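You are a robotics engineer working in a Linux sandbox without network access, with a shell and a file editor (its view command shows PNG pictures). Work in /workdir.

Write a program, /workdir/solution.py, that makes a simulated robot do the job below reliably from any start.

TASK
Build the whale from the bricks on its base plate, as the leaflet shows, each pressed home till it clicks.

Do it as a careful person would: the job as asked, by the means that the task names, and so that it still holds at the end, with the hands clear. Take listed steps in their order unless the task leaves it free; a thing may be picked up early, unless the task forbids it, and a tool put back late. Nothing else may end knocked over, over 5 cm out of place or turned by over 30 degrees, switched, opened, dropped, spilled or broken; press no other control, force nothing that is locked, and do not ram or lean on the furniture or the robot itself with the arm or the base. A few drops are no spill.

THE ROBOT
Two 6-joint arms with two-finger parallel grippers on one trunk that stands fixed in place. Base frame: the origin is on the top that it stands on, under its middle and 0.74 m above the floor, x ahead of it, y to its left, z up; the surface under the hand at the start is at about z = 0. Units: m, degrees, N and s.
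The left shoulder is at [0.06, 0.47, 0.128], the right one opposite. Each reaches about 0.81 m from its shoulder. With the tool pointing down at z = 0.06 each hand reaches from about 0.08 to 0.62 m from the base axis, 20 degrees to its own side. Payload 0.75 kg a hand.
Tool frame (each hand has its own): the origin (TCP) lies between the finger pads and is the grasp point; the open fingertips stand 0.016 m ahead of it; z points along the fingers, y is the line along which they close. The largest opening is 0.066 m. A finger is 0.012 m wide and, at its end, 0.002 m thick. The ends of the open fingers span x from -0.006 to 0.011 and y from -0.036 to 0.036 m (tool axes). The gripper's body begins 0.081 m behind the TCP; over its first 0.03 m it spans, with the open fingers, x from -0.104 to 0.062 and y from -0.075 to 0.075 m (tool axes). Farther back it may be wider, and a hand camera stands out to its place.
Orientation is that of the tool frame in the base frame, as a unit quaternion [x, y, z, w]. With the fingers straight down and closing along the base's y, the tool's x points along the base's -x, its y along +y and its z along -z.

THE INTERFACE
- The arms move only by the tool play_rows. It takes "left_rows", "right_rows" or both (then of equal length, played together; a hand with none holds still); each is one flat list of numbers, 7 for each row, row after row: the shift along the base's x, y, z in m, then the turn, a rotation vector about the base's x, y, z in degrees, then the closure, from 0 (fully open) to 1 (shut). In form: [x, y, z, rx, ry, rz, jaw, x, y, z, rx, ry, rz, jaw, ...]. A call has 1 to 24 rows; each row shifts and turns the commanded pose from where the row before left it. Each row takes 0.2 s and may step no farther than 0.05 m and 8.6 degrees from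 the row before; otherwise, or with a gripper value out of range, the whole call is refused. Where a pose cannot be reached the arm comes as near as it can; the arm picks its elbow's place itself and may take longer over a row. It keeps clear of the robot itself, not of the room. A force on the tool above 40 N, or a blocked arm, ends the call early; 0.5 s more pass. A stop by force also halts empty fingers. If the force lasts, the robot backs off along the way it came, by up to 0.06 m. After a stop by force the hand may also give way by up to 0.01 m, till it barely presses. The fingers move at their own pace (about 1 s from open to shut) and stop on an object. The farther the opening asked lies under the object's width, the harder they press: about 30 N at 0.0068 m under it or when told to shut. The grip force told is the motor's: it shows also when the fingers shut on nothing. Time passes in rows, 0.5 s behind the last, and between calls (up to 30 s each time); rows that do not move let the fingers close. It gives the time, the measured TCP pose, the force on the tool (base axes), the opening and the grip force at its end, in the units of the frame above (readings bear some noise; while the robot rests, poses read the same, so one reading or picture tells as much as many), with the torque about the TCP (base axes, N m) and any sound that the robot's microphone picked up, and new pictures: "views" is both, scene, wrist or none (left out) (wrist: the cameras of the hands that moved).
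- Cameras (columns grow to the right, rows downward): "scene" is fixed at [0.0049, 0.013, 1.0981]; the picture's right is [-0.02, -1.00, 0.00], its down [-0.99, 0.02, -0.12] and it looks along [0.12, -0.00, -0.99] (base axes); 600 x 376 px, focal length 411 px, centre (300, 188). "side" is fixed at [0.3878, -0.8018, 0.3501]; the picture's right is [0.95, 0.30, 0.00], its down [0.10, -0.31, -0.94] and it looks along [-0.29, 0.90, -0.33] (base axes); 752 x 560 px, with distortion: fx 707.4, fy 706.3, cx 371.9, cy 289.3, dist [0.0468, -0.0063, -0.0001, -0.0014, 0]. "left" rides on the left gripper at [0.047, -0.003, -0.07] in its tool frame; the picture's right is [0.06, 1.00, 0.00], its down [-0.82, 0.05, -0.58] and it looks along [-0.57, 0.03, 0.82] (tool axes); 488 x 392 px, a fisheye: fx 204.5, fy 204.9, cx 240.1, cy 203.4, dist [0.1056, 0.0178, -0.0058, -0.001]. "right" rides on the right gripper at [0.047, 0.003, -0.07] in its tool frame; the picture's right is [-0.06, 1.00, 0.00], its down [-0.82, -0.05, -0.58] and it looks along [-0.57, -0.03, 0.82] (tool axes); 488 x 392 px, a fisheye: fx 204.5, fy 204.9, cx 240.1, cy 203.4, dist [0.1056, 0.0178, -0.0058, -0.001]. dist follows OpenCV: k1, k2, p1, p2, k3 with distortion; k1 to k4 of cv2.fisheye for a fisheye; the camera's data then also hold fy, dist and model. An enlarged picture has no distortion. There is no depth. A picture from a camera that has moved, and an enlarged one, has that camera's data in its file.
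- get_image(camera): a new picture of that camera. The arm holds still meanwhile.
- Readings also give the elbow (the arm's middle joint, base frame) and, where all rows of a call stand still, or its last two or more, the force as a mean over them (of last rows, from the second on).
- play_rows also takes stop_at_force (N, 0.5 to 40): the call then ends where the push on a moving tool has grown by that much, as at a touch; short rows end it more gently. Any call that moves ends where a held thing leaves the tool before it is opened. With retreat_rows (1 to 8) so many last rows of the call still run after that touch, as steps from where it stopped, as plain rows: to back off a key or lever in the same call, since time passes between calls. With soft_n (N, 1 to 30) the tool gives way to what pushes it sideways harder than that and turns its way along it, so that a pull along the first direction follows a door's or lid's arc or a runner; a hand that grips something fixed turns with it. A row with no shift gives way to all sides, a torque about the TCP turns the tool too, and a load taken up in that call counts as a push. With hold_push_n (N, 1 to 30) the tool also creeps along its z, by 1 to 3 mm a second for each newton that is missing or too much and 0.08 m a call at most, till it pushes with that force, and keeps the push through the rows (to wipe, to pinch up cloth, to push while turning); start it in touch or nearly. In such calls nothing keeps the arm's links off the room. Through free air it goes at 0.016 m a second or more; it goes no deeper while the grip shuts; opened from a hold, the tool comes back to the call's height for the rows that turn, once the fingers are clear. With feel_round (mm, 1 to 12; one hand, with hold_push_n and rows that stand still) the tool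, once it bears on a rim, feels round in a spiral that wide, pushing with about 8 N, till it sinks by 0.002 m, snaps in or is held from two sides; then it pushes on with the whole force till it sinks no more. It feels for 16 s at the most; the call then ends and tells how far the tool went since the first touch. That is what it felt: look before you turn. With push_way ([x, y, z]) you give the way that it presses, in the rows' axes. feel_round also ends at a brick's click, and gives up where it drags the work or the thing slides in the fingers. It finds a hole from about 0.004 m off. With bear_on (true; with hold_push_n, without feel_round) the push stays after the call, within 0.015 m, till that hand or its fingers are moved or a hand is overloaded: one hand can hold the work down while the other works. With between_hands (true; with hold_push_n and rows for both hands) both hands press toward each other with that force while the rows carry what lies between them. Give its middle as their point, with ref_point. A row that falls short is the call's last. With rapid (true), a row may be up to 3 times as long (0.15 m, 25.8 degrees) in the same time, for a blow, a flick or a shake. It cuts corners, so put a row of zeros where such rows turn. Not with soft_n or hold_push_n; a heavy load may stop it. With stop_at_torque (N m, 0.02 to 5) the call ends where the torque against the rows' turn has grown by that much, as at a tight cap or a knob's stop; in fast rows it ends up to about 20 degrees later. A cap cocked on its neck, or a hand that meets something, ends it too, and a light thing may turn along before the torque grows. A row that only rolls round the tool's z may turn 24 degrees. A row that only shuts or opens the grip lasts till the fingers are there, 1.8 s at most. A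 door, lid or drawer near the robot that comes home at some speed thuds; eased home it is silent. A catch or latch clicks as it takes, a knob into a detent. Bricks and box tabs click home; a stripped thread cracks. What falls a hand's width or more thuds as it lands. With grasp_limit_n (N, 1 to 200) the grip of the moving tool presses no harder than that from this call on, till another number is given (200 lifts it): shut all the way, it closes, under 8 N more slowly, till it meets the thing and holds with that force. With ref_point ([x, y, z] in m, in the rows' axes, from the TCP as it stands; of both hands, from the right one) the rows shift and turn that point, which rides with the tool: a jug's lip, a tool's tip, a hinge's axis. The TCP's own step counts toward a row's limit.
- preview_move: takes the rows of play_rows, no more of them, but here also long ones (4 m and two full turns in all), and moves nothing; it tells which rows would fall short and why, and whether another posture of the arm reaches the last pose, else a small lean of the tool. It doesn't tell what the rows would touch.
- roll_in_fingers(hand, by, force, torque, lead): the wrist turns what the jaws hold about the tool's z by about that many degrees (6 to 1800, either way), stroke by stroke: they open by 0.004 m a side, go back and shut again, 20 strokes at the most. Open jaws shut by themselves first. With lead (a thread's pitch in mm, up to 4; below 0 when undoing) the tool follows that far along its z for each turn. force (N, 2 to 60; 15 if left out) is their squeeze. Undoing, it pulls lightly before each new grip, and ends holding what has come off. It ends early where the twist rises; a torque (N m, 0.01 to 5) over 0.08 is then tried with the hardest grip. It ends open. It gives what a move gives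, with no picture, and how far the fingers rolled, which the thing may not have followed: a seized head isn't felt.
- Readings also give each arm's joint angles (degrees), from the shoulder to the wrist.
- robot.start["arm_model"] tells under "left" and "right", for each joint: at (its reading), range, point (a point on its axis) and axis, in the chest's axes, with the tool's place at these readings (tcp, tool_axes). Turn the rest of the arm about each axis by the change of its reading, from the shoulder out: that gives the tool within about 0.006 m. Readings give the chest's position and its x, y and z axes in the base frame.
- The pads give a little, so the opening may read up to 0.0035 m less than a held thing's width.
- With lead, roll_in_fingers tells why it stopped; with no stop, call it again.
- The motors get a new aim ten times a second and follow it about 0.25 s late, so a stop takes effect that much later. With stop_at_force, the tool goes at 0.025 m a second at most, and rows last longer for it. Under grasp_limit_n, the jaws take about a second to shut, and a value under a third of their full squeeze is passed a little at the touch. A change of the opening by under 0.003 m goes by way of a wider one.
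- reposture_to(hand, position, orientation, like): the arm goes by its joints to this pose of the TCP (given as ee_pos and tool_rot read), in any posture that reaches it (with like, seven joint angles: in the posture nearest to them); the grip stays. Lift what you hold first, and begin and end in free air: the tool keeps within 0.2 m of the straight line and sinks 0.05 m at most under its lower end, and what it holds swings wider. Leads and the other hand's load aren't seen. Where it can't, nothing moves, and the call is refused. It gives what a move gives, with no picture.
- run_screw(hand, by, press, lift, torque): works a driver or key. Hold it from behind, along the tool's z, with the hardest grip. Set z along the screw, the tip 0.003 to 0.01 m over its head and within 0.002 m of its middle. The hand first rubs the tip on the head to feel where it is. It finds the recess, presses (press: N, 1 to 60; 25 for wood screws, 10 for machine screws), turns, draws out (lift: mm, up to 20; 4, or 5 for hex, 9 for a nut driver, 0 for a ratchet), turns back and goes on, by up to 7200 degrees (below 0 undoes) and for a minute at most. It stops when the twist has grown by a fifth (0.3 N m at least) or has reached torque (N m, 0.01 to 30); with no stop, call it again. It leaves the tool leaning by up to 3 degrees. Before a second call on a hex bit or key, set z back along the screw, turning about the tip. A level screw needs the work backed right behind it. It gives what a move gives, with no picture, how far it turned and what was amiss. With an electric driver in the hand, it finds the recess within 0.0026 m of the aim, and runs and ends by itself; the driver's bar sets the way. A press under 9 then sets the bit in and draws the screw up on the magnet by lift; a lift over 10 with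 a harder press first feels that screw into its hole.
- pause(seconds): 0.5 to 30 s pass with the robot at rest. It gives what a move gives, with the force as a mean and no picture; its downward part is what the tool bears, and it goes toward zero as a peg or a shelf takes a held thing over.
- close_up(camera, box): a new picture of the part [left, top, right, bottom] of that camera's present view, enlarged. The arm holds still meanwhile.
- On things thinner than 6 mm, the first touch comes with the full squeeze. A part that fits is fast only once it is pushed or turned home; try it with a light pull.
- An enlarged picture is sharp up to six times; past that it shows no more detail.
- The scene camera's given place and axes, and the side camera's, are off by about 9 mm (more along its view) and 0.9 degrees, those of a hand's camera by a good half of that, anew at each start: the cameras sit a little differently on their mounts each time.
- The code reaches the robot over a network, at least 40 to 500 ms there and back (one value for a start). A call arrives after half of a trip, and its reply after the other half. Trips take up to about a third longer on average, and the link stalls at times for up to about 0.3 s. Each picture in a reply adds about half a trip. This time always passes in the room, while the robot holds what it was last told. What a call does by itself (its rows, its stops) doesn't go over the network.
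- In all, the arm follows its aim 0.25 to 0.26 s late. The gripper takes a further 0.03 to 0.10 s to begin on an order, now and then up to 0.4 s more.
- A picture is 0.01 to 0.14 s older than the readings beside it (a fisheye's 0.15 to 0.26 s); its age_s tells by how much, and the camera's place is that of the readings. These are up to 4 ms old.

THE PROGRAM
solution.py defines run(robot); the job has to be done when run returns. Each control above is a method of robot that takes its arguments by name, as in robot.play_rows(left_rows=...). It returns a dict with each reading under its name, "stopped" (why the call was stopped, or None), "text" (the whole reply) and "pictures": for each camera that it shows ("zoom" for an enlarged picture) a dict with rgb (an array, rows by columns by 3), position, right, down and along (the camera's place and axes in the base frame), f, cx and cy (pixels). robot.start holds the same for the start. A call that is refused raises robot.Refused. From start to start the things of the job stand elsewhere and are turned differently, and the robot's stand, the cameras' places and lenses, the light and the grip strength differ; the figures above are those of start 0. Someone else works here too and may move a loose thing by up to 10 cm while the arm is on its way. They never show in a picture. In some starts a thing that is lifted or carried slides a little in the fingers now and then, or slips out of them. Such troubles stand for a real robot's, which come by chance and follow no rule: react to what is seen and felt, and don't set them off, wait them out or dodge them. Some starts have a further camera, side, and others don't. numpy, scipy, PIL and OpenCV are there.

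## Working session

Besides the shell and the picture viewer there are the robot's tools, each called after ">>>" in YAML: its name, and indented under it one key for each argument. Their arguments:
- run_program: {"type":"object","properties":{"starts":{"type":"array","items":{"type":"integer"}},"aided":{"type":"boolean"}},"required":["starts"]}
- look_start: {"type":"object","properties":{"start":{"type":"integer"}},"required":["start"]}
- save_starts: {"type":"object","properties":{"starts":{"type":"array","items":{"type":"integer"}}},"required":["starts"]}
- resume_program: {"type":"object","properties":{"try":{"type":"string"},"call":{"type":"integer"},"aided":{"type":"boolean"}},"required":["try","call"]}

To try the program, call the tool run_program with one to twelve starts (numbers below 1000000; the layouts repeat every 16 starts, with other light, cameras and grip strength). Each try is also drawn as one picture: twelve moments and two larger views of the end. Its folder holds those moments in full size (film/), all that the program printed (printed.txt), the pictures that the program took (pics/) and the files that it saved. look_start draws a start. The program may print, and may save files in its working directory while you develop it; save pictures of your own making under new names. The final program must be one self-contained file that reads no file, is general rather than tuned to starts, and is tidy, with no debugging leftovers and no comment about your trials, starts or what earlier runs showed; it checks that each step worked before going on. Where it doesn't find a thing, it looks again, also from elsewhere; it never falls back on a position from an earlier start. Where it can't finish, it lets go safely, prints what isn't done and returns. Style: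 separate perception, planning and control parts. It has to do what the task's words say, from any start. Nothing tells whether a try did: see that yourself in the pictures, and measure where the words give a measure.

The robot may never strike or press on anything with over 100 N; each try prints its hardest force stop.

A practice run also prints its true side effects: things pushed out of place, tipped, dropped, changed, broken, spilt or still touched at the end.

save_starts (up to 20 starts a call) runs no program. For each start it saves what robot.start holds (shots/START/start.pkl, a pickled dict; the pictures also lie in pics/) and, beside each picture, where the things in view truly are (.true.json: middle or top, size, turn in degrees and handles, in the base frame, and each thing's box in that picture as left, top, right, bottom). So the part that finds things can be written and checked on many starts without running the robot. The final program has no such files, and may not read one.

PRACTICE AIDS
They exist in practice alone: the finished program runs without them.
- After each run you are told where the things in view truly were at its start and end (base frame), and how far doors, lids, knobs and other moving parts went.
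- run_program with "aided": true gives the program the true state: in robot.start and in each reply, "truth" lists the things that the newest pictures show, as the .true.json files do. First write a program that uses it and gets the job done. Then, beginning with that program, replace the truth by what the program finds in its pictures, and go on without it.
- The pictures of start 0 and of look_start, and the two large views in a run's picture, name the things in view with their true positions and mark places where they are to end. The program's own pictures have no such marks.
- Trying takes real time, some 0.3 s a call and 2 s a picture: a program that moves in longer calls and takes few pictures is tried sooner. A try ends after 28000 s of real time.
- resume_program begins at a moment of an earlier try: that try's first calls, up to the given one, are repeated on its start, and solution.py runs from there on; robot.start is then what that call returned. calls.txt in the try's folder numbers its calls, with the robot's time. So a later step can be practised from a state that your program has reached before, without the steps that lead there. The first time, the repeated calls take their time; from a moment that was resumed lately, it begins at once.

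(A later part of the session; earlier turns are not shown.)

>>> run_program:
  starts: [97,98,99,100,101,102,103,104,105,106,107,108]

```text
start 97: the program ran to its end; ended at 750 s after 398 calls; force stops 0; side effects: none; picture: runs/032_start97/film.png
truly, at the start (base frame, m): light green base plate middle [0.318, -0.104, 0.013], turned -91.0 degrees; white two-by-four brick middle [0.108, 0.148, 0.012], turned 64.0 degrees; white two-by-three brick middle [0.382, 0.014, 0.02], turned 175.0 degrees; grey two-by-six building plate middle [0.245, -0.34, 0.013], turned -85.0 degrees; red two-by-two building plate middle [0.354, -0.247, 0.013], turned 113.0 degrees; blue two-by-four building plate middle [0.434, 0.115, 0.013], turned 111.0 degrees; blue two-by-four brick middle [0.423, -0.198, 0.02], turned 162.0 degrees; blue two-by-two sloped brick middle [0.321, 0.011, 0.02], turned 176.0 degrees; blue two-by-two brick middle [0.18, -0.046, 0.012], turned 81.0 degrees; grey two-by-four building plate middle [0.376, 0.25, 0.013], turned -5.0 degrees; blue two-by-two sloped brick middle [0.229, -0.204, 0.02], turned 103.0 degrees; light blue round brick middle [0.147, 0.327, 0.012], turned -168.0 degrees; white round plate middle [0.121, -0.288, 0.005], turned -135.0 degrees; building board middle [0.335, -0.1, 0.007], turned -90.0 degrees
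truly, at the end (base frame, m): light green base plate middle [0.318, -0.093, 0.013], turned -90.0 degrees; white two-by-four brick middle [0.317, -0.061, 0.026], turned 90.0 degrees; white two-by-three brick middle [0.318, -0.117, 0.026], turned -90.0 degrees; grey two-by-six building plate middle [0.317, -0.077, 0.039], turned -180.0 degrees; red two-by-two building plate middle [0.317, -0.045, 0.039], turned -180.0 degrees; blue two-by-four building plate middle [0.318, -0.125, 0.039], turned 90.0 degrees; blue two-by-four brick middle [0.317, -0.061, 0.052], turned 90.0 degrees; blue two-by-two sloped brick middle [0.317, -0.045, 0.071], turned 90.0 degrees; blue two-by-two brick middle [0.318, -0.141, 0.052], turned -180.0 degrees; grey two-by-four building plate middle [0.318, -0.141, 0.065], turned -180.0 degrees; blue two-by-two sloped brick middle [0.318, -0.109, 0.052], turned -90.0 degrees; light blue round brick middle [0.317, -0.077, 0.071], turned -180.0 degrees; white round plate middle [0.317, -0.077, 0.084], turned -90.0 degrees; building board middle [0.335, -0.1, 0.007], turned -90.0 degrees
The whale is built.

start 98: the program ran to its end; ended at 749 s after 326 calls; force stops 0; side effects: none; picture: runs/032_start98/film.png
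truly, at the start (base frame, m): light green base plate middle [0.304, 0.008, 0.013], turned 174.0 degrees; white two-by-four brick middle [0.121, 0.157, 0.012], turned 130.0 degrees; white two-by-three brick middle [0.358, 0.122, 0.02], turned 169.0 degrees; grey two-by-six building plate middle [0.14, -0.087, 0.005], turned -146.0 degrees; red two-by-two building plate middle [0.18, 0.003, 0.005], turned -161.0 degrees; blue two-by-four building plate middle [0.364, 0.479, 0.005], turned 8.0 degrees; blue two-by-four brick middle [0.092, -0.245, 0.012], turned -120.0 degrees; blue two-by-two sloped brick middle [0.169, 0.373, 0.012], turned -115.0 degrees; blue two-by-two brick middle [0.317, -0.313, 0.02], turned 30.0 degrees; grey two-by-four building plate middle [0.268, 0.155, 0.013], turned -155.0 degrees; blue two-by-two sloped brick middle [0.405, 0.371, 0.02], turned -152.0 degrees; light blue round brick middle [0.414, 0.186, 0.02], turned -172.0 degrees; white round plate middle [0.405, -0.291, 0.013], turned 135.0 degrees; building board middle [0.335, 0.02, 0.007], turned -90.0 degrees; whale leaflet middle [0.599, 0.012, 0.133], turned -92.0 degrees
truly, at the end (base frame, m): light green base plate middle [0.305, 0.0, 0.013], turned 174.0 degrees; white two-by-four brick middle [0.273, 0.004, 0.026], turned 174.0 degrees; white two-by-three brick middle [0.329, -0.002, 0.026], turned 174.0 degrees; grey two-by-six building plate middle [0.289, 0.002, 0.039], turned -96.0 degrees; red two-by-two building plate middle [0.257, 0.005, 0.039], turned -6.0 degrees; blue two-by-four building plate middle [0.337, -0.003, 0.039], turned -6.0 degrees; blue two-by-four brick middle [0.273, 0.004, 0.052], turned 174.0 degrees; blue two-by-two sloped brick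 middle [0.321, -0.001, 0.052], turned -6.0 degrees; blue two-by-two brick middle [0.353, -0.004, 0.052], turned -6.0 degrees; grey two-by-four building plate middle [0.353, -0.004, 0.064], turned 84.0 degrees; blue two-by-two sloped brick middle [0.257, 0.005, 0.071], turned 174.0 degrees; light blue round brick middle [0.289, 0.002, 0.071], turned -96.0 degrees; white round plate middle [0.289, 0.002, 0.084], turned 84.0 degrees
The whale is built.

start 99: the program ran to its end; ended at 962 s after 469 calls; force stops 0; side effects: none; picture: runs/032_start99/film.png
truly, at the start (base frame, m): light green base plate middle [0.281, 0.034, 0.013], turned 164.0 degrees; white two-by-four brick middle [0.331, 0.247, 0.02], turned -128.0 degrees; white two-by-three brick middle [0.217, 0.252, 0.02], turned -81.0 degrees; grey two-by-six building plate middle [0.192, -0.204, 0.013], turned -83.0 degrees; red two-by-two building plate middle [0.202, -0.107, 0.013], turned -108.0 degrees; blue two-by-four building plate middle [0.275, 0.167, 0.013], turned -26.0 degrees; blue two-by-four brick middle [0.302, -0.084, 0.02], turned -81.0 degrees; blue two-by-two sloped brick middle [0.393, 0.339, 0.02], turned 162.0 degrees; blue two-by-two brick middle [0.342, 0.147, 0.02], turned 3.0 degrees; grey two-by-four building plate middle [-0.005, 0.174, 0.005], turned 119.0 degrees; blue two-by-two sloped brick middle [0.223, 0.535, 0.012], turned -113.0 degrees; light blue round brick middle [0.193, 0.188, 0.02], turned -98.0 degrees; white round plate middle [0.365, -0.23, 0.013], turned -63.0 degrees; building board middle [0.285, 0.07, 0.007], turned -90.0 degrees; whale leaflet middle [0.546, 0.051, 0.133], turned -91.0 degrees
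truly, at the end (base frame, m): light green base plate middle [0.285, 0.035, 0.013], turned 164.0 degrees; white two-by-four brick middle [0.315, 0.026, 0.026], turned -16.0 degrees; white two-by-three brick middle [0.262, 0.042, 0.026], turned -16.0 degrees; grey two-by-six building plate middle [0.3, 0.031, 0.039], turned -106.0 degrees; red two-by-two building plate middle [0.331, 0.022, 0.039], turned 164.0 degrees; blue two-by-four building plate middle [0.254, 0.044, 0.039], turned -16.0 degrees; blue two-by-four brick middle [0.316, 0.026, 0.052], turned -16.0 degrees; blue two-by-two sloped brick middle [0.331, 0.022, 0.071], turned -16.0 degrees; blue two-by-two brick middle [0.239, 0.048, 0.052], turned 74.0 degrees; grey two-by-four building plate middle [0.238, 0.048, 0.064], turned 74.0 degrees; blue two-by-two sloped brick middle [0.269, 0.04, 0.052], turned 164.0 degrees; light blue round brick middle [0.3, 0.031, 0.071], turned -16.0 degrees; white round plate middle [0.3, 0.031, 0.084], turned -16.0 degrees
Setback: the base plate is not where it was
Setback: the base plate is not where it was
Setback: the base plate is not where it was
Setback: the base plate is not where it was
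Setback: the base plate is not where it was
The whale is built.

start 100: the program ran to its end; ended at 581 s after 303 calls; force stops 0; side effects: none; picture: runs/032_start100/film.png
truly, at the start (base frame, m): light green base plate middle [0.228, -0.015, 0.013], turned 100.0 degrees; white two-by-four brick middle [0.329, 0.316, 0.02], turned -124.0 degrees; white two-by-three brick middle [0.229, 0.295, 0.02], turned -163.0 degrees; grey two-by-six building plate middle [0.364, 0.001, 0.013], turned 100.0 degrees; red two-by-two building plate middle [0.223, -0.335, 0.013], turned -36.0 degrees; blue two-by-four building plate middle [0.012, 0.188, 0.005], turned 126.0 degrees; blue two-by-four brick middle [0.274, -0.185, 0.02], turned -120.0 degrees; blue two-by-two sloped brick middle [0.268, 0.496, 0.012], turned -74.0 degrees; blue two-by-two brick middle [0.199, -0.14, 0.02], turned -24.0 degrees; grey two-by-four building plate middle [0.382, 0.163, 0.013], turned 123.0 degrees; blue two-by-two sloped brick middle [0.109, 0.084, 0.012], turned 69.0 degrees; light blue round brick middle [0.291, 0.114, 0.02], turned 33.0 degrees; white round plate middle [0.106, -0.079, 0.005], turned 54.0 degrees; building board middle [0.289, 0.003, 0.007], turned -90.0 degrees; whale leaflet middle [0.54, 0.043, 0.133], turned -90.0 degrees
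truly, at the end (base frame, m): light green base plate middle [0.229, -0.009, 0.013], turned 100.0 degrees; white two-by-four brick middle [0.224, 0.023, 0.026], turned 100.0 degrees; white two-by-three brick middle [0.233, -0.032, 0.026], turned 100.0 degrees; grey two-by-six building plate middle [0.227, 0.007, 0.039], turned -170.0 degrees; red two-by-two building plate middle [0.221, 0.038, 0.039], turned 10.0 degrees; blue two-by-four building plate middle [0.235, -0.04, 0.039], turned 100.0 degrees; blue two-by-four brick middle [0.224, 0.023, 0.052], turned -80.0 degrees; blue two-by-two sloped brick middle [0.232, -0.025, 0.052], turned -80.0 degrees; blue two-by-two brick middle [0.238, -0.056, 0.052], turned 10.0 degrees; grey two-by-four building plate middle [0.238, -0.056, 0.064], turned -170.0 degrees; blue two-by-two sloped brick middle [0.221, 0.039, 0.071], turned 100.0 degrees; light blue round brick middle [0.227, 0.007, 0.071], turned 10.0 degrees; white round plate middle [0.227, 0.007, 0.084], turned 100.0 degrees
The whale is built.

start 101: the program ran to its end; ended at 812 s after 438 calls; force stops 0; side effects: none; picture: runs/032_start101/film.png
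truly, at the start (base frame, m): light green base plate middle [0.374, -0.121, 0.013], turned 57.0 degrees; white two-by-four brick middle [0.394, 0.16, 0.02], turned -1.0 degrees; white two-by-three brick middle [0.36, 0.279, 0.02], turned -117.0 degrees; grey two-by-six building plate middle [0.162, -0.348, 0.005], turned -118.0 degrees; red two-by-two building plate middle [0.136, 0.002, 0.005], turned 106.0 degrees; blue two-by-four building plate middle [0.247, 0.067, 0.013], turned -2.0 degrees; blue two-by-four brick middle [0.353, -0.399, 0.02], turned 159.0 degrees; blue two-by-two sloped brick middle [0.164, 0.189, 0.012], turned 52.0 degrees; blue two-by-two brick middle [0.092, -0.181, 0.012], turned 95.0 degrees; grey two-by-four building plate middle [0.235, 0.396, 0.005], turned 166.0 degrees; blue two-by-two sloped brick middle [0.26, 0.136, 0.02], turned 10.0 degrees; light blue round brick middle [0.33, 0.048, 0.02], turned -90.0 degrees; white round plate middle [0.283, -0.333, 0.013], turned -141.0 degrees
truly, at the end (base frame, m): light green base plate middle [0.372, -0.123, 0.013], turned 57.0 degrees; white two-by-four brick middle [0.389, -0.096, 0.026], turned -123.0 degrees; white two-by-three brick middle [0.359, -0.143, 0.026], turned -123.0 degrees; grey two-by-six building plate middle [0.38, -0.109, 0.039], turned 147.0 degrees; red two-by-two building plate middle [0.398, -0.082, 0.039], turned 57.0 degrees; blue two-by-four building plate middle [0.354, -0.149, 0.039], turned 57.0 degrees; blue two-by-four brick middle [0.389, -0.096, 0.052], turned -123.0 degrees; blue two-by-two sloped brick middle [0.398, -0.082, 0.071], turned 57.0 degrees; blue two-by-two brick middle [0.346, -0.163, 0.052], turned 57.0 degrees; grey two-by-four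 building plate middle [0.346, -0.163, 0.065], turned -33.0 degrees; blue two-by-two sloped brick middle [0.363, -0.136, 0.052], turned -123.0 degrees; light blue round brick middle [0.38, -0.109, 0.071], turned -33.0 degrees; white round plate middle [0.38, -0.109, 0.084], turned -123.0 degrees
Setback: the grey 2x6 plate has slid too far in the fingers
The whale is built.

start 102: the program ran to its end; ended at 677 s after 379 calls; force stops 0; side effects: none; picture: runs/032_start102/film.png
truly, at the start (base frame, m): light green base plate middle [0.3, -0.035, 0.013], turned -132.0 degrees; white two-by-four brick middle [0.391, 0.239, 0.02], turned 85.0 degrees; white two-by-three brick middle [0.333, 0.336, 0.02], turned 39.0 degrees; grey two-by-six building plate middle [0.325, -0.334, 0.013], turned -66.0 degrees; red two-by-two building plate middle [0.113, 0.018, 0.005], turned 35.0 degrees; blue two-by-four building plate middle [0.18, 0.051, 0.013], turned -91.0 degrees; blue two-by-four brick middle [0.179, -0.347, 0.02], turned -95.0 degrees; blue two-by-two sloped brick middle [0.254, 0.437, 0.012], turned 4.0 degrees; blue two-by-two brick middle [0.253, -0.196, 0.02], turned 25.0 degrees; grey two-by-four building plate middle [0.338, 0.156, 0.013], turned 61.0 degrees; blue two-by-two sloped brick middle [0.026, 0.232, 0.012], turned -47.0 degrees; light blue round brick middle [0.035, 0.075, 0.012], turned -90.0 degrees; white round plate middle [0.38, -0.211, 0.013], turned 83.0 degrees; whale leaflet middle [0.546, -0.033, 0.133], turned -92.0 degrees; building board middle [0.285, -0.03, 0.007], turned -90.0 degrees
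truly, at the end (base frame, m): light green base plate middle [0.302, -0.033, 0.013], turned -132.0 degrees; white two-by-four brick middle [0.281, -0.057, 0.026], turned 48.0 degrees; white two-by-three brick middle [0.318, -0.015, 0.026], turned -132.0 degrees; grey two-by-six building plate middle [0.291, -0.045, 0.039], turned -42.0 degrees; red two-by-two building plate middle [0.27, -0.069, 0.039], turned 48.0 degrees; blue two-by-four building plate middle [0.323, -0.009, 0.039], turned -132.0 degrees; blue two-by-four brick middle [0.281, -0.057, 0.052], turned -132.0 degrees; blue two-by-two sloped brick middle [0.313, -0.021, 0.052], turned 48.0 degrees; blue two-by-two brick middle [0.334, 0.003, 0.052], turned 48.0 degrees; grey two-by-four building plate middle [0.334, 0.003, 0.065], turned 138.0 degrees; blue two-by-two sloped brick middle [0.27, -0.069, 0.071], turned -132.0 degrees; light blue round brick middle [0.291, -0.045, 0.071], turned 138.0 degrees; white round plate middle [0.291, -0.045, 0.084], turned 48.0 degrees
The whale is built.

start 103: the program ran to its end; ended at 655 s after 363 calls; force stops 0; side effects: none; picture: runs/032_start103/film.png
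truly, at the start (base frame, m): light green base plate middle [0.309, -0.037, 0.013], turned 103.0 degrees; white two-by-four brick middle [0.341, 0.301, 0.02], turned 31.0 degrees; white two-by-three brick middle [0.431, 0.136, 0.02], turned 71.0 degrees; grey two-by-six building plate middle [0.4, -0.283, 0.013], turned 158.0 degrees; red two-by-two building plate middle [0.178, 0.078, 0.005], turned 94.0 degrees; blue two-by-four building plate middle [0.254, 0.105, 0.013], turned -139.0 degrees; blue two-by-four brick middle [0.438, -0.173, 0.02], turned 73.0 degrees; blue two-by-two sloped brick middle [0.375, 0.489, 0.012], turned 42.0 degrees; blue two-by-two brick middle [0.092, -0.106, 0.012], turned -175.0 degrees; grey two-by-four building plate middle [0.027, 0.155, 0.005], turned -143.0 degrees; blue two-by-two sloped brick middle [0.142, 0.209, 0.012], turned -59.0 degrees; light blue round brick middle [0.32, 0.181, 0.02], turned 54.0 degrees; white round plate middle [0.222, -0.326, 0.013], turned 162.0 degrees; building board middle [0.335, 0.02, 0.007], turned -90.0 degrees
truly, at the end (base frame, m): light green base plate middle [0.31, -0.03, 0.013], turned 103.0 degrees; white two-by-four brick middle [0.317, -0.062, 0.026], turned -77.0 degrees; white two-by-three brick middle [0.304, -0.007, 0.026], turned 103.0 degrees; grey two-by-six building plate middle [0.313, -0.046, 0.039], turned -167.0 degrees; red two-by-two building plate middle [0.32, -0.077, 0.039], turned -167.0 degrees; blue two-by-four building plate middle [0.303, 0.001, 0.039], turned -77.0 degrees; blue two-by-four brick middle [0.317, -0.062, 0.052], turned 103.0 degrees; blue two-by-two sloped brick middle [0.306, -0.015, 0.052], turned 103.0 degrees; blue two-by-two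 brick middle [0.299, 0.017, 0.052], turned -167.0 degrees; grey two-by-four building plate middle [0.299, 0.017, 0.064], turned -168.0 degrees; blue two-by-two sloped brick middle [0.32, -0.077, 0.071], turned -77.0 degrees; light blue round brick middle [0.313, -0.046, 0.071], turned 12.0 degrees; white round plate middle [0.313, -0.046, 0.084], turned -78.0 degrees
The whale is built.

start 104: the program ran to its end; ended at 787 s after 384 calls; force stops 0; side effects: none; picture: runs/032_start104/film.png
truly, at the start (base frame, m): light green base plate middle [0.273, -0.027, 0.013], turned -103.0 degrees; white two-by-four brick middle [0.354, 0.139, 0.02], turned 173.0 degrees; white two-by-three brick middle [0.155, 0.104, 0.012], turned -118.0 degrees; grey two-by-six building plate middle [0.393, -0.27, 0.013], turned 67.0 degrees; red two-by-two building plate middle [0.412, -0.09, 0.013], turned 180.0 degrees; blue two-by-four building plate middle [0.38, 0.476, 0.005], turned 10.0 degrees; blue two-by-four brick middle [0.421, -0.171, 0.02], turned -28.0 degrees; blue two-by-two sloped brick middle [0.205, 0.465, 0.012], turned -179.0 degrees; blue two-by-two brick middle [0.259, -0.297, 0.02], turned -134.0 degrees; grey two-by-four building plate middle [0.406, 0.24, 0.013], turned -112.0 degrees; blue two-by-two sloped brick middle [0.239, 0.141, 0.02], turned 66.0 degrees; light blue round brick middle [0.145, 0.205, 0.012], turned 96.0 degrees; white round plate middle [0.406, -0.038, 0.013], turned 76.0 degrees; building board middle [0.335, 0.02, 0.007], turned -90.0 degrees; whale leaflet middle [0.612, 0.049, 0.133], turned -90.0 degrees
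truly, at the end (base frame, m): light green base plate middle [0.27, -0.031, 0.013], turned -101.0 degrees; white two-by-four brick middle [0.264, -0.062, 0.026], turned 79.0 degrees; white two-by-three brick middle [0.275, -0.007, 0.026], turned -101.0 degrees; grey two-by-six building plate middle [0.267, -0.047, 0.039], turned -11.0 degrees; red two-by-two building plate middle [0.261, -0.078, 0.039], turned 169.0 degrees; blue two-by-four building plate middle [0.276, 0.0, 0.039], turned -101.0 degrees; blue two-by-four brick middle [0.264, -0.062, 0.052], turned -101.0 degrees; blue two-by-two sloped brick middle [0.273, -0.015, 0.052], turned 79.0 degrees; blue two-by-two brick middle [0.279, 0.016, 0.052], turned -101.0 degrees; grey two-by-four building plate middle [0.279, 0.016, 0.064], turned -11.0 degrees; blue two-by-two sloped brick middle [0.261, -0.078, 0.071], turned -101.0 degrees; light blue round brick middle [0.267, -0.047, 0.071], turned 79.0 degrees; white round plate middle [0.267, -0.047, 0.084], turned 79.0 degrees
Setback: the red 2x2 plate is not seated
The whale is built.

start 105: the program ran to its end; ended at 861 s after 444 calls; force stops 0; side effects: none; picture: runs/032_start105/film.png
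truly, at the start (base frame, m): light green base plate middle [0.368, 0.058, 0.013], turned -29.0 degrees; white two-by-four brick middle [0.239, 0.484, 0.012], turned 5.0 degrees; white two-by-three brick middle [0.234, 0.244, 0.02], turned 155.0 degrees; grey two-by-six building plate middle [0.404, -0.185, 0.013], turned 12.0 degrees; red two-by-two building plate middle [0.423, -0.109, 0.013], turned -21.0 degrees; blue two-by-four building plate middle [0.488, 0.469, 0.005], turned -167.0 degrees; blue two-by-four brick middle [0.31, -0.102, 0.02], turned -20.0 degrees; blue two-by-two sloped brick middle [0.403, 0.371, 0.02], turned -48.0 degrees; blue two-by-two brick middle [0.358, -0.335, 0.02], turned 13.0 degrees; grey two-by-four building plate middle [0.32, 0.361, 0.013], turned 143.0 degrees; blue two-by-two sloped brick middle [0.116, 0.162, 0.012], turned -23.0 degrees; light blue round brick middle [0.406, 0.207, 0.02], turned 35.0 degrees; white round plate middle [0.088, -0.125, 0.005], turned -87.0 degrees; building board middle [0.335, 0.02, 0.007], turned -90.0 degrees; whale leaflet middle [0.608, 0.043, 0.133], turned -92.0 degrees
truly, at the end (base frame, m): light green base plate middle [0.345, 0.077, 0.013], turned -29.0 degrees; white two-by-four brick middle [0.373, 0.061, 0.026], turned -29.0 degrees; white two-by-three brick middle [0.324, 0.089, 0.026], turned 151.0 degrees; grey two-by-six building plate middle [0.359, 0.069, 0.039], turned 61.0 degrees; red two-by-two building plate middle [0.387, 0.054, 0.039], turned -29.0 degrees; blue two-by-four building plate middle [0.317, 0.093, 0.039], turned 151.0 degrees; blue two-by-four brick middle [0.373, 0.062, 0.052], turned 151.0 degrees; blue two-by-two sloped brick middle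 [0.331, 0.085, 0.052], turned 150.0 degrees; blue two-by-two brick middle [0.303, 0.101, 0.052], turned 151.0 degrees; grey two-by-four building plate middle [0.303, 0.101, 0.065], turned 61.0 degrees; blue two-by-two sloped brick middle [0.387, 0.054, 0.071], turned -29.0 degrees; light blue round brick middle [0.359, 0.069, 0.071], turned 61.0 degrees; white round plate middle [0.359, 0.069, 0.084], turned -29.0 degrees
Setback: the grey 2x6 plate is no longer where it was
The whale is built.

start 106: the program ran to its end; ended at 702 s after 394 calls; force stops 0; side effects: none; picture: runs/032_start106/film.png
truly, at the start (base frame, m): light green base plate middle [0.327, 0.107, 0.013], turned -174.0 degrees; white two-by-four brick middle [0.242, 0.02, 0.02], turned -178.0 degrees; white two-by-three brick middle [0.252, 0.466, 0.012], turned -42.0 degrees; grey two-by-six building plate middle [0.272, -0.063, 0.013], turned 3.0 degrees; red two-by-two building plate middle [0.351, -0.045, 0.013], turned -95.0 degrees; blue two-by-four building plate middle [0.357, 0.207, 0.013], turned -28.0 degrees; blue two-by-four brick middle [0.423, -0.267, 0.02], turned 5.0 degrees; blue two-by-two sloped brick middle [0.26, 0.306, 0.02], turned 105.0 degrees; blue two-by-two brick middle [0.353, -0.149, 0.02], turned -123.0 degrees; grey two-by-four building plate middle [0.419, 0.355, 0.013], turned -44.0 degrees; blue two-by-two sloped brick middle [0.385, 0.459, 0.012], turned 149.0 degrees; light blue round brick middle [0.108, 0.129, 0.012], turned 54.0 degrees; white round plate middle [0.304, -0.292, 0.013], turned -1.0 degrees; building board middle [0.339, 0.003, 0.007], turned -91.0 degrees; whale leaflet middle [0.605, 0.018, 0.133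], turned -89.0 degrees
truly, at the end (base frame, m): light green base plate middle [0.321, 0.109, 0.013], turned -175.0 degrees; white two-by-four brick middle [0.352, 0.112, 0.026], turned -175.0 degrees; white two-by-three brick middle [0.297, 0.107, 0.026], turned 5.0 degrees; grey two-by-six building plate middle [0.337, 0.11, 0.039], turned 95.0 degrees; red two-by-two building plate middle [0.368, 0.113, 0.039], turned -85.0 degrees; blue two-by-four building plate middle [0.289, 0.106, 0.039], turned 5.0 degrees; blue two-by-four brick middle [0.352, 0.112, 0.052], turned -175.0 degrees; blue two-by-two sloped brick middle [0.368, 0.113, 0.071], turned 5.0 degrees; blue two-by-two brick middle [0.273, 0.104, 0.052], turned 5.0 degrees; grey two-by-four building plate middle [0.273, 0.104, 0.065], turned -85.0 degrees; blue two-by-two sloped brick middle [0.305, 0.107, 0.052], turned -175.0 degrees; light blue round brick middle [0.337, 0.11, 0.071], turned -175.0 degrees; white round plate middle [0.337, 0.11, 0.084], turned -175.0 degrees
The whale is built.

start 107: the program ran to its end; ended at 722 s after 398 calls; force stops 0; side effects: none; picture: runs/032_start107/film.png
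truly, at the start (base frame, m): light green base plate middle [0.373, -0.017, 0.013], turned 81.0 degrees; white two-by-four brick middle [0.227, 0.176, 0.02], turned -87.0 degrees; white two-by-three brick middle [0.085, 0.117, 0.012], turned -47.0 degrees; grey two-by-six building plate middle [0.15, -0.149, 0.005], turned 145.0 degrees; red two-by-two building plate middle [0.259, 0.089, 0.013], turned 172.0 degrees; blue two-by-four building plate middle [0.215, 0.495, 0.005], turned -110.0 degrees; blue two-by-four brick middle [0.142, -0.036, 0.012], turned -22.0 degrees; blue two-by-two sloped brick middle [0.428, 0.491, 0.012], turned 25.0 degrees; blue two-by-two brick middle [0.344, -0.333, 0.02], turned -139.0 degrees; grey two-by-four building plate middle [0.319, 0.368, 0.013], turned -105.0 degrees; blue two-by-two sloped brick middle [0.299, 0.269, 0.02], turned 97.0 degrees; light blue round brick middle [0.391, 0.147, 0.02], turned 121.0 degrees; white round plate middle [0.386, -0.24, 0.013], turned -52.0 degrees; building board middle [0.335, 0.02, 0.007], turned -90.0 degrees; whale leaflet middle [0.603, 0.027, 0.133], turned -87.0 degrees
truly, at the end (base frame, m): light green base plate middle [0.374, -0.02, 0.013], turned 81.0 degrees; white two-by-four brick middle [0.37, -0.052, 0.026], turned -99.0 degrees; grey two-by-six building plate middle [0.372, -0.036, 0.039], turned -9.0 degrees; red two-by-two building plate middle [0.367, -0.067, 0.039], turned 171.0 degrees; blue two-by-four building plate middle [0.379, 0.012, 0.039], turned 81.0 degrees; blue two-by-four brick middle [0.37, -0.052, 0.052], turned 81.0 degrees; blue two-by-two sloped brick middle [0.367, -0.067, 0.071], turned -99.0 degrees; blue two-by-two brick middle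 [0.381, 0.028, 0.052], turned -98.0 degrees; grey two-by-four building plate middle [0.381, 0.028, 0.065], turned -8.0 degrees; blue two-by-two sloped brick middle [0.377, -0.004, 0.052], turned 81.0 degrees; light blue round brick middle [0.372, -0.036, 0.071], turned 81.0 degrees; white round plate middle [0.372, -0.036, 0.084], turned -9.0 degrees
The whale is built.

start 108: the program ran to its end; ended at 692 s after 375 calls; force stops 0; side effects: none; picture: runs/032_start108/film.png
truly, at the start (base frame, m): light green base plate middle [0.356, 0.009, 0.013], turned -84.0 degrees; white two-by-four brick middle [0.348, 0.184, 0.02], turned -51.0 degrees; white two-by-three brick middle [0.241, 0.358, 0.02], turned -108.0 degrees; grey two-by-six building plate middle [0.161, 0.004, 0.005], turned 74.0 degrees; red two-by-two building plate middle [0.128, 0.118, 0.005], turned 36.0 degrees; blue two-by-four building plate middle [0.26, 0.282, 0.013], turned -78.0 degrees; blue two-by-four brick middle [0.45, -0.11, 0.02], turned 77.0 degrees; blue two-by-two sloped brick middle [0.363, 0.428, 0.02], turned 69.0 degrees; blue two-by-two brick middle [0.425, -0.188, 0.02], turned 85.0 degrees; grey two-by-four building plate middle [0.07, 0.23, 0.005], turned 41.0 degrees; blue two-by-two sloped brick middle [0.153, 0.19, 0.012], turned -68.0 degrees; light blue round brick middle [0.417, 0.223, 0.02], turned 134.0 degrees; white round plate middle [0.213, -0.165, 0.015], turned 41.0 degrees; building board middle [0.342, 0.054, 0.007], turned -89.0 degrees; whale leaflet middle [0.612, 0.09, 0.133], turned -87.0 degrees
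truly, at the end (base frame, m): light green base plate middle [0.359, 0.013, 0.013], turned -85.0 degrees; white two-by-four brick middle [0.357, 0.044, 0.026], turned -85.0 degrees; white two-by-three brick middle [0.362, -0.011, 0.026], turned -85.0 degrees; grey two-by-six building plate middle [0.358, 0.029, 0.039], turned -175.0 degrees; red two-by-two building plate middle [0.355, 0.06, 0.039], turned 5.0 degrees; blue two-by-four building plate middle [0.362, -0.019, 0.039], turned -85.0 degrees; blue two-by-four brick middle [0.357, 0.044, 0.052], turned 95.0 degrees; blue two-by-two sloped brick middle [0.361, -0.003, 0.052], turned -85.0 degrees; blue two-by-two brick middle [0.364, -0.035, 0.052], turned 95.0 degrees; grey two-by-four building plate middle [0.364, -0.035, 0.065], turned 5.0 degrees; blue two-by-two sloped brick middle [0.355, 0.06, 0.071], turned 95.0 degrees; light blue round brick middle [0.358, 0.029, 0.071], turned 95.0 degrees; white round plate middle [0.358, 0.029, 0.084], turned 5.0 degrees
The whale is built.
```

```bash
cd /workdir && ls runs/032_start99 && cat runs/032_start99/printed.txt && ls runs/032_start99/pics | wc -l && grep -n "base plate is not where" -B30 -A8 src/*.py | head -150
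```

```text
calls.txt
film
film.png
pics
printed.txt
solution.py
Setback: the base plate is not where it was
Setback: the base plate is not where it was
Setback: the base plate is not where it was
Setback: the base plate is not where it was
Setback: the base plate is not where it was
The whale is built.
322
src/h_look.py-139-
src/h_look.py-140-    def sweep(self, most_seen, done):
src/h_look.py-141-        """Scan the places of which the overhead camera sees at most that share, the worst first, till done."""
src/h_look.py-142-        overview, lookouts = self.table.overview, []
src/h_look.py-143-        for reach, (x, y) in itertools.product(self.arms, self.LOOKOUTS):
src/h_look.py-144-            point = np.array([x, y * np.sign(reach.shoulder[1]), 0.13])
src/h_look.py-145-            near = np.linalg.norm(overview.points[..., :2] - point[:2], axis=2) < 0.09
src/h_look.py-146-            lookouts.append((overview.bare[near].mean(), reach, point))
src/h_look.py-147-        for seen, reach, point in sorted(lookouts, key=lambda lookout: lookout[0]):
src/h_look.py-148-            if done() or seen > most_seen:
src/h_look.py-149-                return
src/h_look.py-150-            planner = self.planner
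src/h_look.py-151-            views = [hand_down(*point, yaw) for yaw in np.arange(-180, 180, 45) * DEG]
src/h_look.py-152-            self.arms[reach].set_opening(OPEN_WIDTH)
src/h_look.py-153-            self.travel(self.arms[reach], min(views, key=lambda tips: planner.strain(reach, tips)))
src/h_look.py-154-            self.scan(self.arms[reach], 0.17)
src/h_look.py-155-
src/h_look.py-156-    # --- looking at the base plate -------------------------------------------
src/h_look.py-157-
src/h_look.py-158-    def view_base(self, arm, turn=0.0, aside=0.0, track=None):
src/h_look.py-159-        """Find the base plate from a height at which the hand's camera shows all of it; returns the picture."""
src/h_look.py-160-        table = self.table
src/h_look.py-161-        height = max(0.1, apply(table.base, table.assembly.corners())[:, 2].max() + 0.06)
src/h_look.py-162-        tips = hand_down(*table.base[:2, 3], height, arm.reach.bearing(table.base[:3, 3]) + turn)
src/h_look.py-163-        tips[:3, 3] = arm.reach.towards(apply(tips, (0.02, aside, 0)), 40 * MM)
src/h_look.py-164-        self.travel(arm, tips)
src/h_look.py-165-        picture = arm.look(surroundings(table.base, BASE_PLATE.shape, 60 * MM))
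src/h_look.py-166-        fit = table.see_base(picture, arm.covers(2 * MM), FAIR_FIT - 0.12 * self.lost)
src/h_look.py-167-        if fit is None:
src/h_look.py-168-            self.survey()
src/h_look.py:169:            raise Setback("the base plate is not where it was")
src/h_look.py-170-        table.base = table.standing(arm.learn_from(fit, track, Board.FLOOR))
src/h_look.py-171-        picture.frame = arm.camera
src/h_look.py-172-        log("calib %.2f" % fit.score, fit.rivalled, show(table.base), arm.calibration.offsets / DEG)  #DBG
src/h_look.py-173-        return picture
src/h_look.py-174-
src/h_look.py-175-    def look_down_on(self, arm, grip):
src/h_look.py-176-        """Bring the hand over the pose `grip` in the base plate's frame, and see where the base plate is."""
src/h_look.py-177-        table = self.table
src/h_look.py-178-        for _ in range(4):
src/h_look.py-179-            expected, goal = table.base, table.base @ grip
src/h_look.py-180-            if not self.planner.attainable(arm.reach, goal):
src/h_look.py-181-                raise Setback("the base plate is out of reach")
src/h_look.py-182-            lift = Obstacles(assembly_boxes(table)).lift_over(apply(goal, arm.outline()), 20 * MM)
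src/h_look.py-183-            self.travel(arm, raised(goal, max(lift + HEADROOM, 20 * MM)))
src/h_look.py-184-            picture = arm.look(surroundings(expected, BASE_PLATE.shape, 15 * MM))
src/h_look.py-185-            if arm.load is not None:
src/h_look.py-186-                arm.see_load(picture)
src/h_look.py-187-            fit = table.see_base(picture, arm.covers())
src/h_look.py-188-            if fit is None:
src/h_look.py-189-                self.survey()
src/h_look.py-190-                continue
src/h_look.py-191-            base = arm.learn_from(fit, floor=Board.FLOOR)
src/h_look.py-192-            table.base = table.standing(base)
src/h_look.py-193-            log("hover %.2f" % fit.score, fit.rivalled, show(difference(base, expected)), arm.calibration.offsets / DEG)  #DBG
src/h_look.py-194-            if fit.rivalled and not alike(base, expected, 7 * MM):
src/h_look.py-195-                self.view_base(arm)
src/h_look.py-196-            elif alike(base @ grip, goal, 20 * MM, 10 * DEG):
src/h_look.py-197-                return base
src/h_look.py:198:        raise Setback("the base plate is not where it was")
src/h_look.py-199-
src/h_look.py-200-    def measure_base(self, picture, base, covers):
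src/h_look.py-201-        base = self.table.track_base(picture, base, covers)
src/h_look.py-202-        if base is None:
src/h_look.py:203:            raise Setback("the base plate is not where it was")
src/h_look.py-204-        return base
src/h_look.py-205-
src/h_look.py-206-    def views_of(self, point, step):
src/h_look.py-207-        """Look at that place from several sides in turn; yields the arm and its picture."""
src/h_look.py-208-        table = self.table
src/h_look.py-209-        if np.linalg.norm((point - table.base[:3, 3])[:2]) > 0.09:
src/h_look.py-210-            for _ in range(2):
src/h_look.py-211-                arm = self.go_to_see(point)
```

View /workdir/runs/032_start99/film.png

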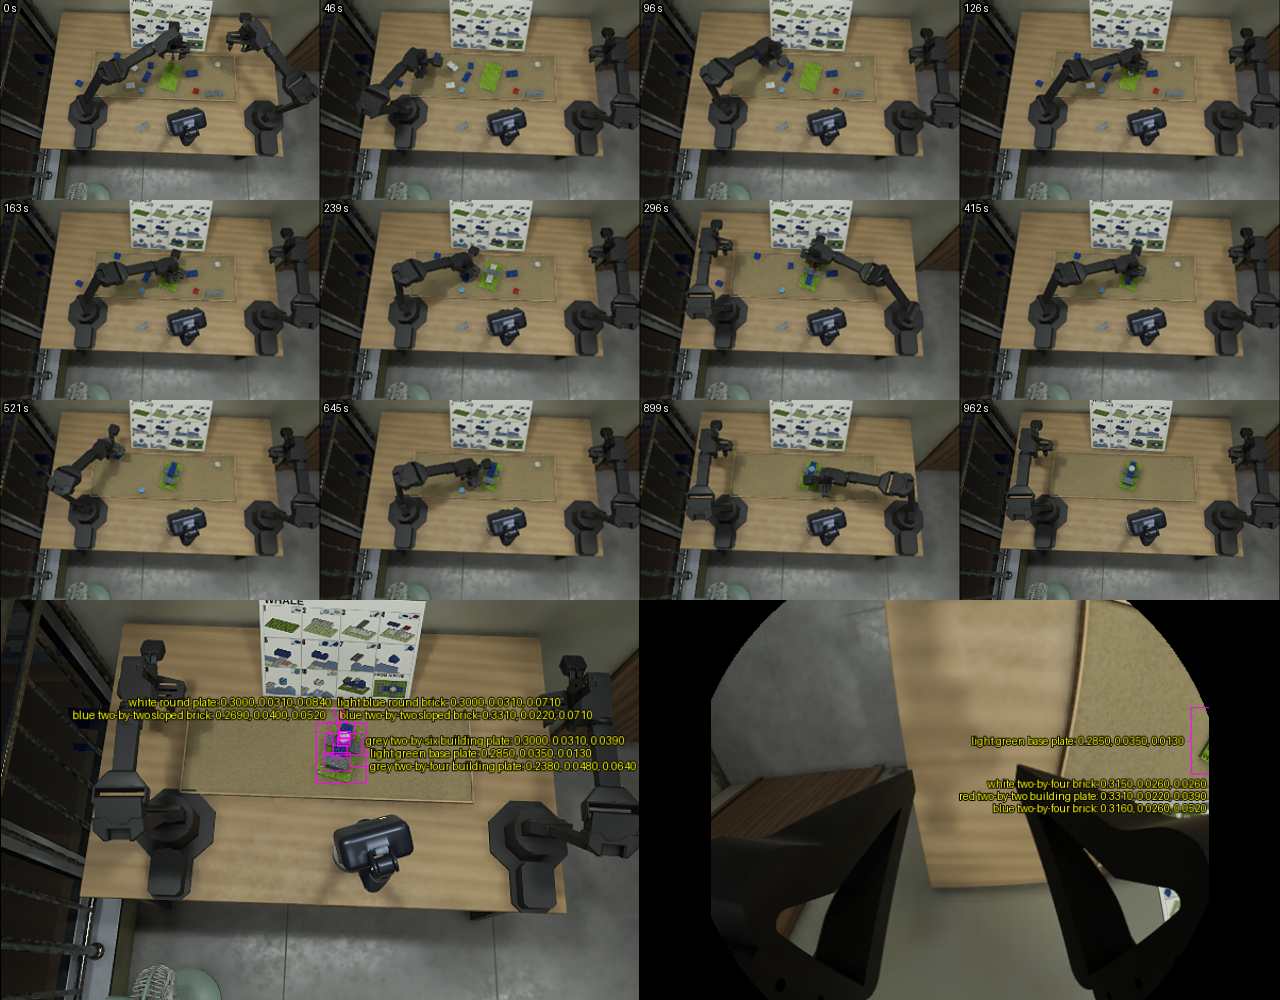

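```bash
cd /workdir && cat rp.py && awk 'NR>330' runs/032_start99/calls.txt | cut -c1-150 | head -150
```

```text
from dev import *
import json,sys
def run_pic(run,n):
    f=glob.glob('runs/%s/pics/%03d_*.png'%(run,n))[0];d=json.load(open(f[:-3]+'json'));d['rgb']=cv2.imread(f)[:,:,::-1]
    return Picture(d),d
def listing(run):
    C={int(l.split()[0]):l.split() for l in open('runs/%s/calls.txt'%run) if l[0].isdigit()}
    for f in sorted(glob.glob('runs/%s/pics/*.json'%run)):
        d=json.load(open(f));n=int(os.path.basename(f)[:3])
        yield n,float(C[n][1]) if n in C else -1,np.array(d['position']),d
if __name__=='__main__':
    ims=[]
    for a in sys.argv[3:]:
        r,ns=a.split(':')
        for n in ns.split(','):
            im=run_pic(r,int(n))[0].rgb.copy();im=cv2.resize(im,(int(sys.argv[1]),)*2);cv2.putText(im,n,(3,14),0,.5,(255,255,0),1);ims.append(im)
    sheet(ims,int(sys.argv[2]))
331 678.3 s play_rows
332 681.7 s play_rows
333 681.9 s close_up
334 684.5 s play_rows
335 686.7 s play_rows
336 688.1 s play_rows
337 689.5 s play_rows
338 691.3 s play_rows
339 693.2 s play_rows
340 693.5 s close_up
341 696.5 s play_rows
342 696.8 s close_up
343 699.1 s play_rows
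344 700.2 s play_rows
345 701.8 s play_rows
346 702.0 s close_up
347 706.0 s play_rows
348 709.4 s play_rows
349 709.6 s close_up
350 716.3 s play_rows
351 716.5 s close_up
352 721.0 s play_rows
353 722.7 s play_rows
354 727.2 s play_rows
355 730.5 s play_rows
356 730.8 s close_up
357 733.4 s play_rows
358 735.6 s play_rows
359 737.1 s play_rows
360 738.6 s play_rows
361 740.4 s play_rows
362 742.3 s play_rows
363 742.5 s close_up
364 745.4 s play_rows
365 745.6 s close_up
366 748.2 s play_rows
367 749.7 s play_rows
368 751.2 s play_rows
369 751.5 s close_up
370 755.4 s play_rows
371 758.7 s play_rows
372 759.0 s close_up
373 764.6 s play_rows
374 764.8 s close_up
375 769.1 s play_rows
376 769.3 s close_up
377 773.8 s play_rows
378 774.8 s play_rows
379 776.0 s play_rows
380 777.7 s play_rows
381 779.3 s play_rows
382 780.8 s play_rows
383 781.0 s close_up
384 785.9 s play_rows
385 790.1 s play_rows
386 790.3 s close_up
387 799.6 s play_rows
388 801.2 s play_rows
389 801.4 s close_up
390 803.8 s play_rows
391 805.1 s play_rows
392 806.6 s play_rows
393 806.9 s close_up
394 808.8 s play_rows
395 809.0 s close_up
396 811.1 s play_rows
397 811.3 s close_up
398 813.3 s play_rows
399 813.5 s close_up
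400 818.3 s play_rows
401 818.5 s close_up
402 821.6 s play_rows
403 821.9 s close_up
404 824.9 s play_rows
405 826.2 s play_rows
406 828.1 s play_rows
407 829.9 s play_rows
408 830.1 s close_up
409 835.2 s play_rows
410 835.4 s close_up
411 839.0 s play_rows
412 839.2 s close_up
413 841.9 s play_rows
414 843.3 s play_rows
415 844.9 s play_rows
416 845.1 s close_up
417 850.1 s play_rows
418 850.3 s close_up
419 855.4 s play_rows
420 855.6 s close_up
421 859.2 s play_rows
422 859.4 s close_up
423 864.6 s play_rows
424 866.8 s play_rows
425 868.2 s play_rows
426 869.4 s play_rows
427 871.1 s play_rows
428 871.4 s close_up
429 877.7 s play_rows
430 881.8 s play_rows
431 885.6 s play_rows
432 885.9 s close_up
433 888.6 s play_rows
434 888.9 s close_up
435 891.2 s play_rows
436 892.6 s play_rows
437 894.2 s play_rows
438 894.4 s close_up
439 898.7 s play_rows
440 898.9 s close_up
441 901.5 s play_rows
442 903.6 s play_rows
443 905.0 s play_rows
444 906.1 s play_rows
445 907.9 s play_rows
446 913.9 s play_rows
447 918.0 s play_rows
448 921.3 s play_rows
449 921.6 s close_up
450 924.7 s play_rows
451 925.0 s close_up
452 927.4 s play_rows
453 928.8 s play_rows
454 930.4 s play_rows
455 930.6 s close_up
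456 934.5 s play_rows
457 934.8 s close_up
458 940.1 s play_rows
459 940.3 s close_up
460 942.9 s play_rows
461 943.2 s close_up
462 946.0 s play_rows
463 946.2 s close_up
464 949.9 s play_rows
465 951.2 s play_rows
466 953.1 s play_rows
467 954.9 s play_rows
468 955.1 s close_up
469 961.4 s play_rows
```

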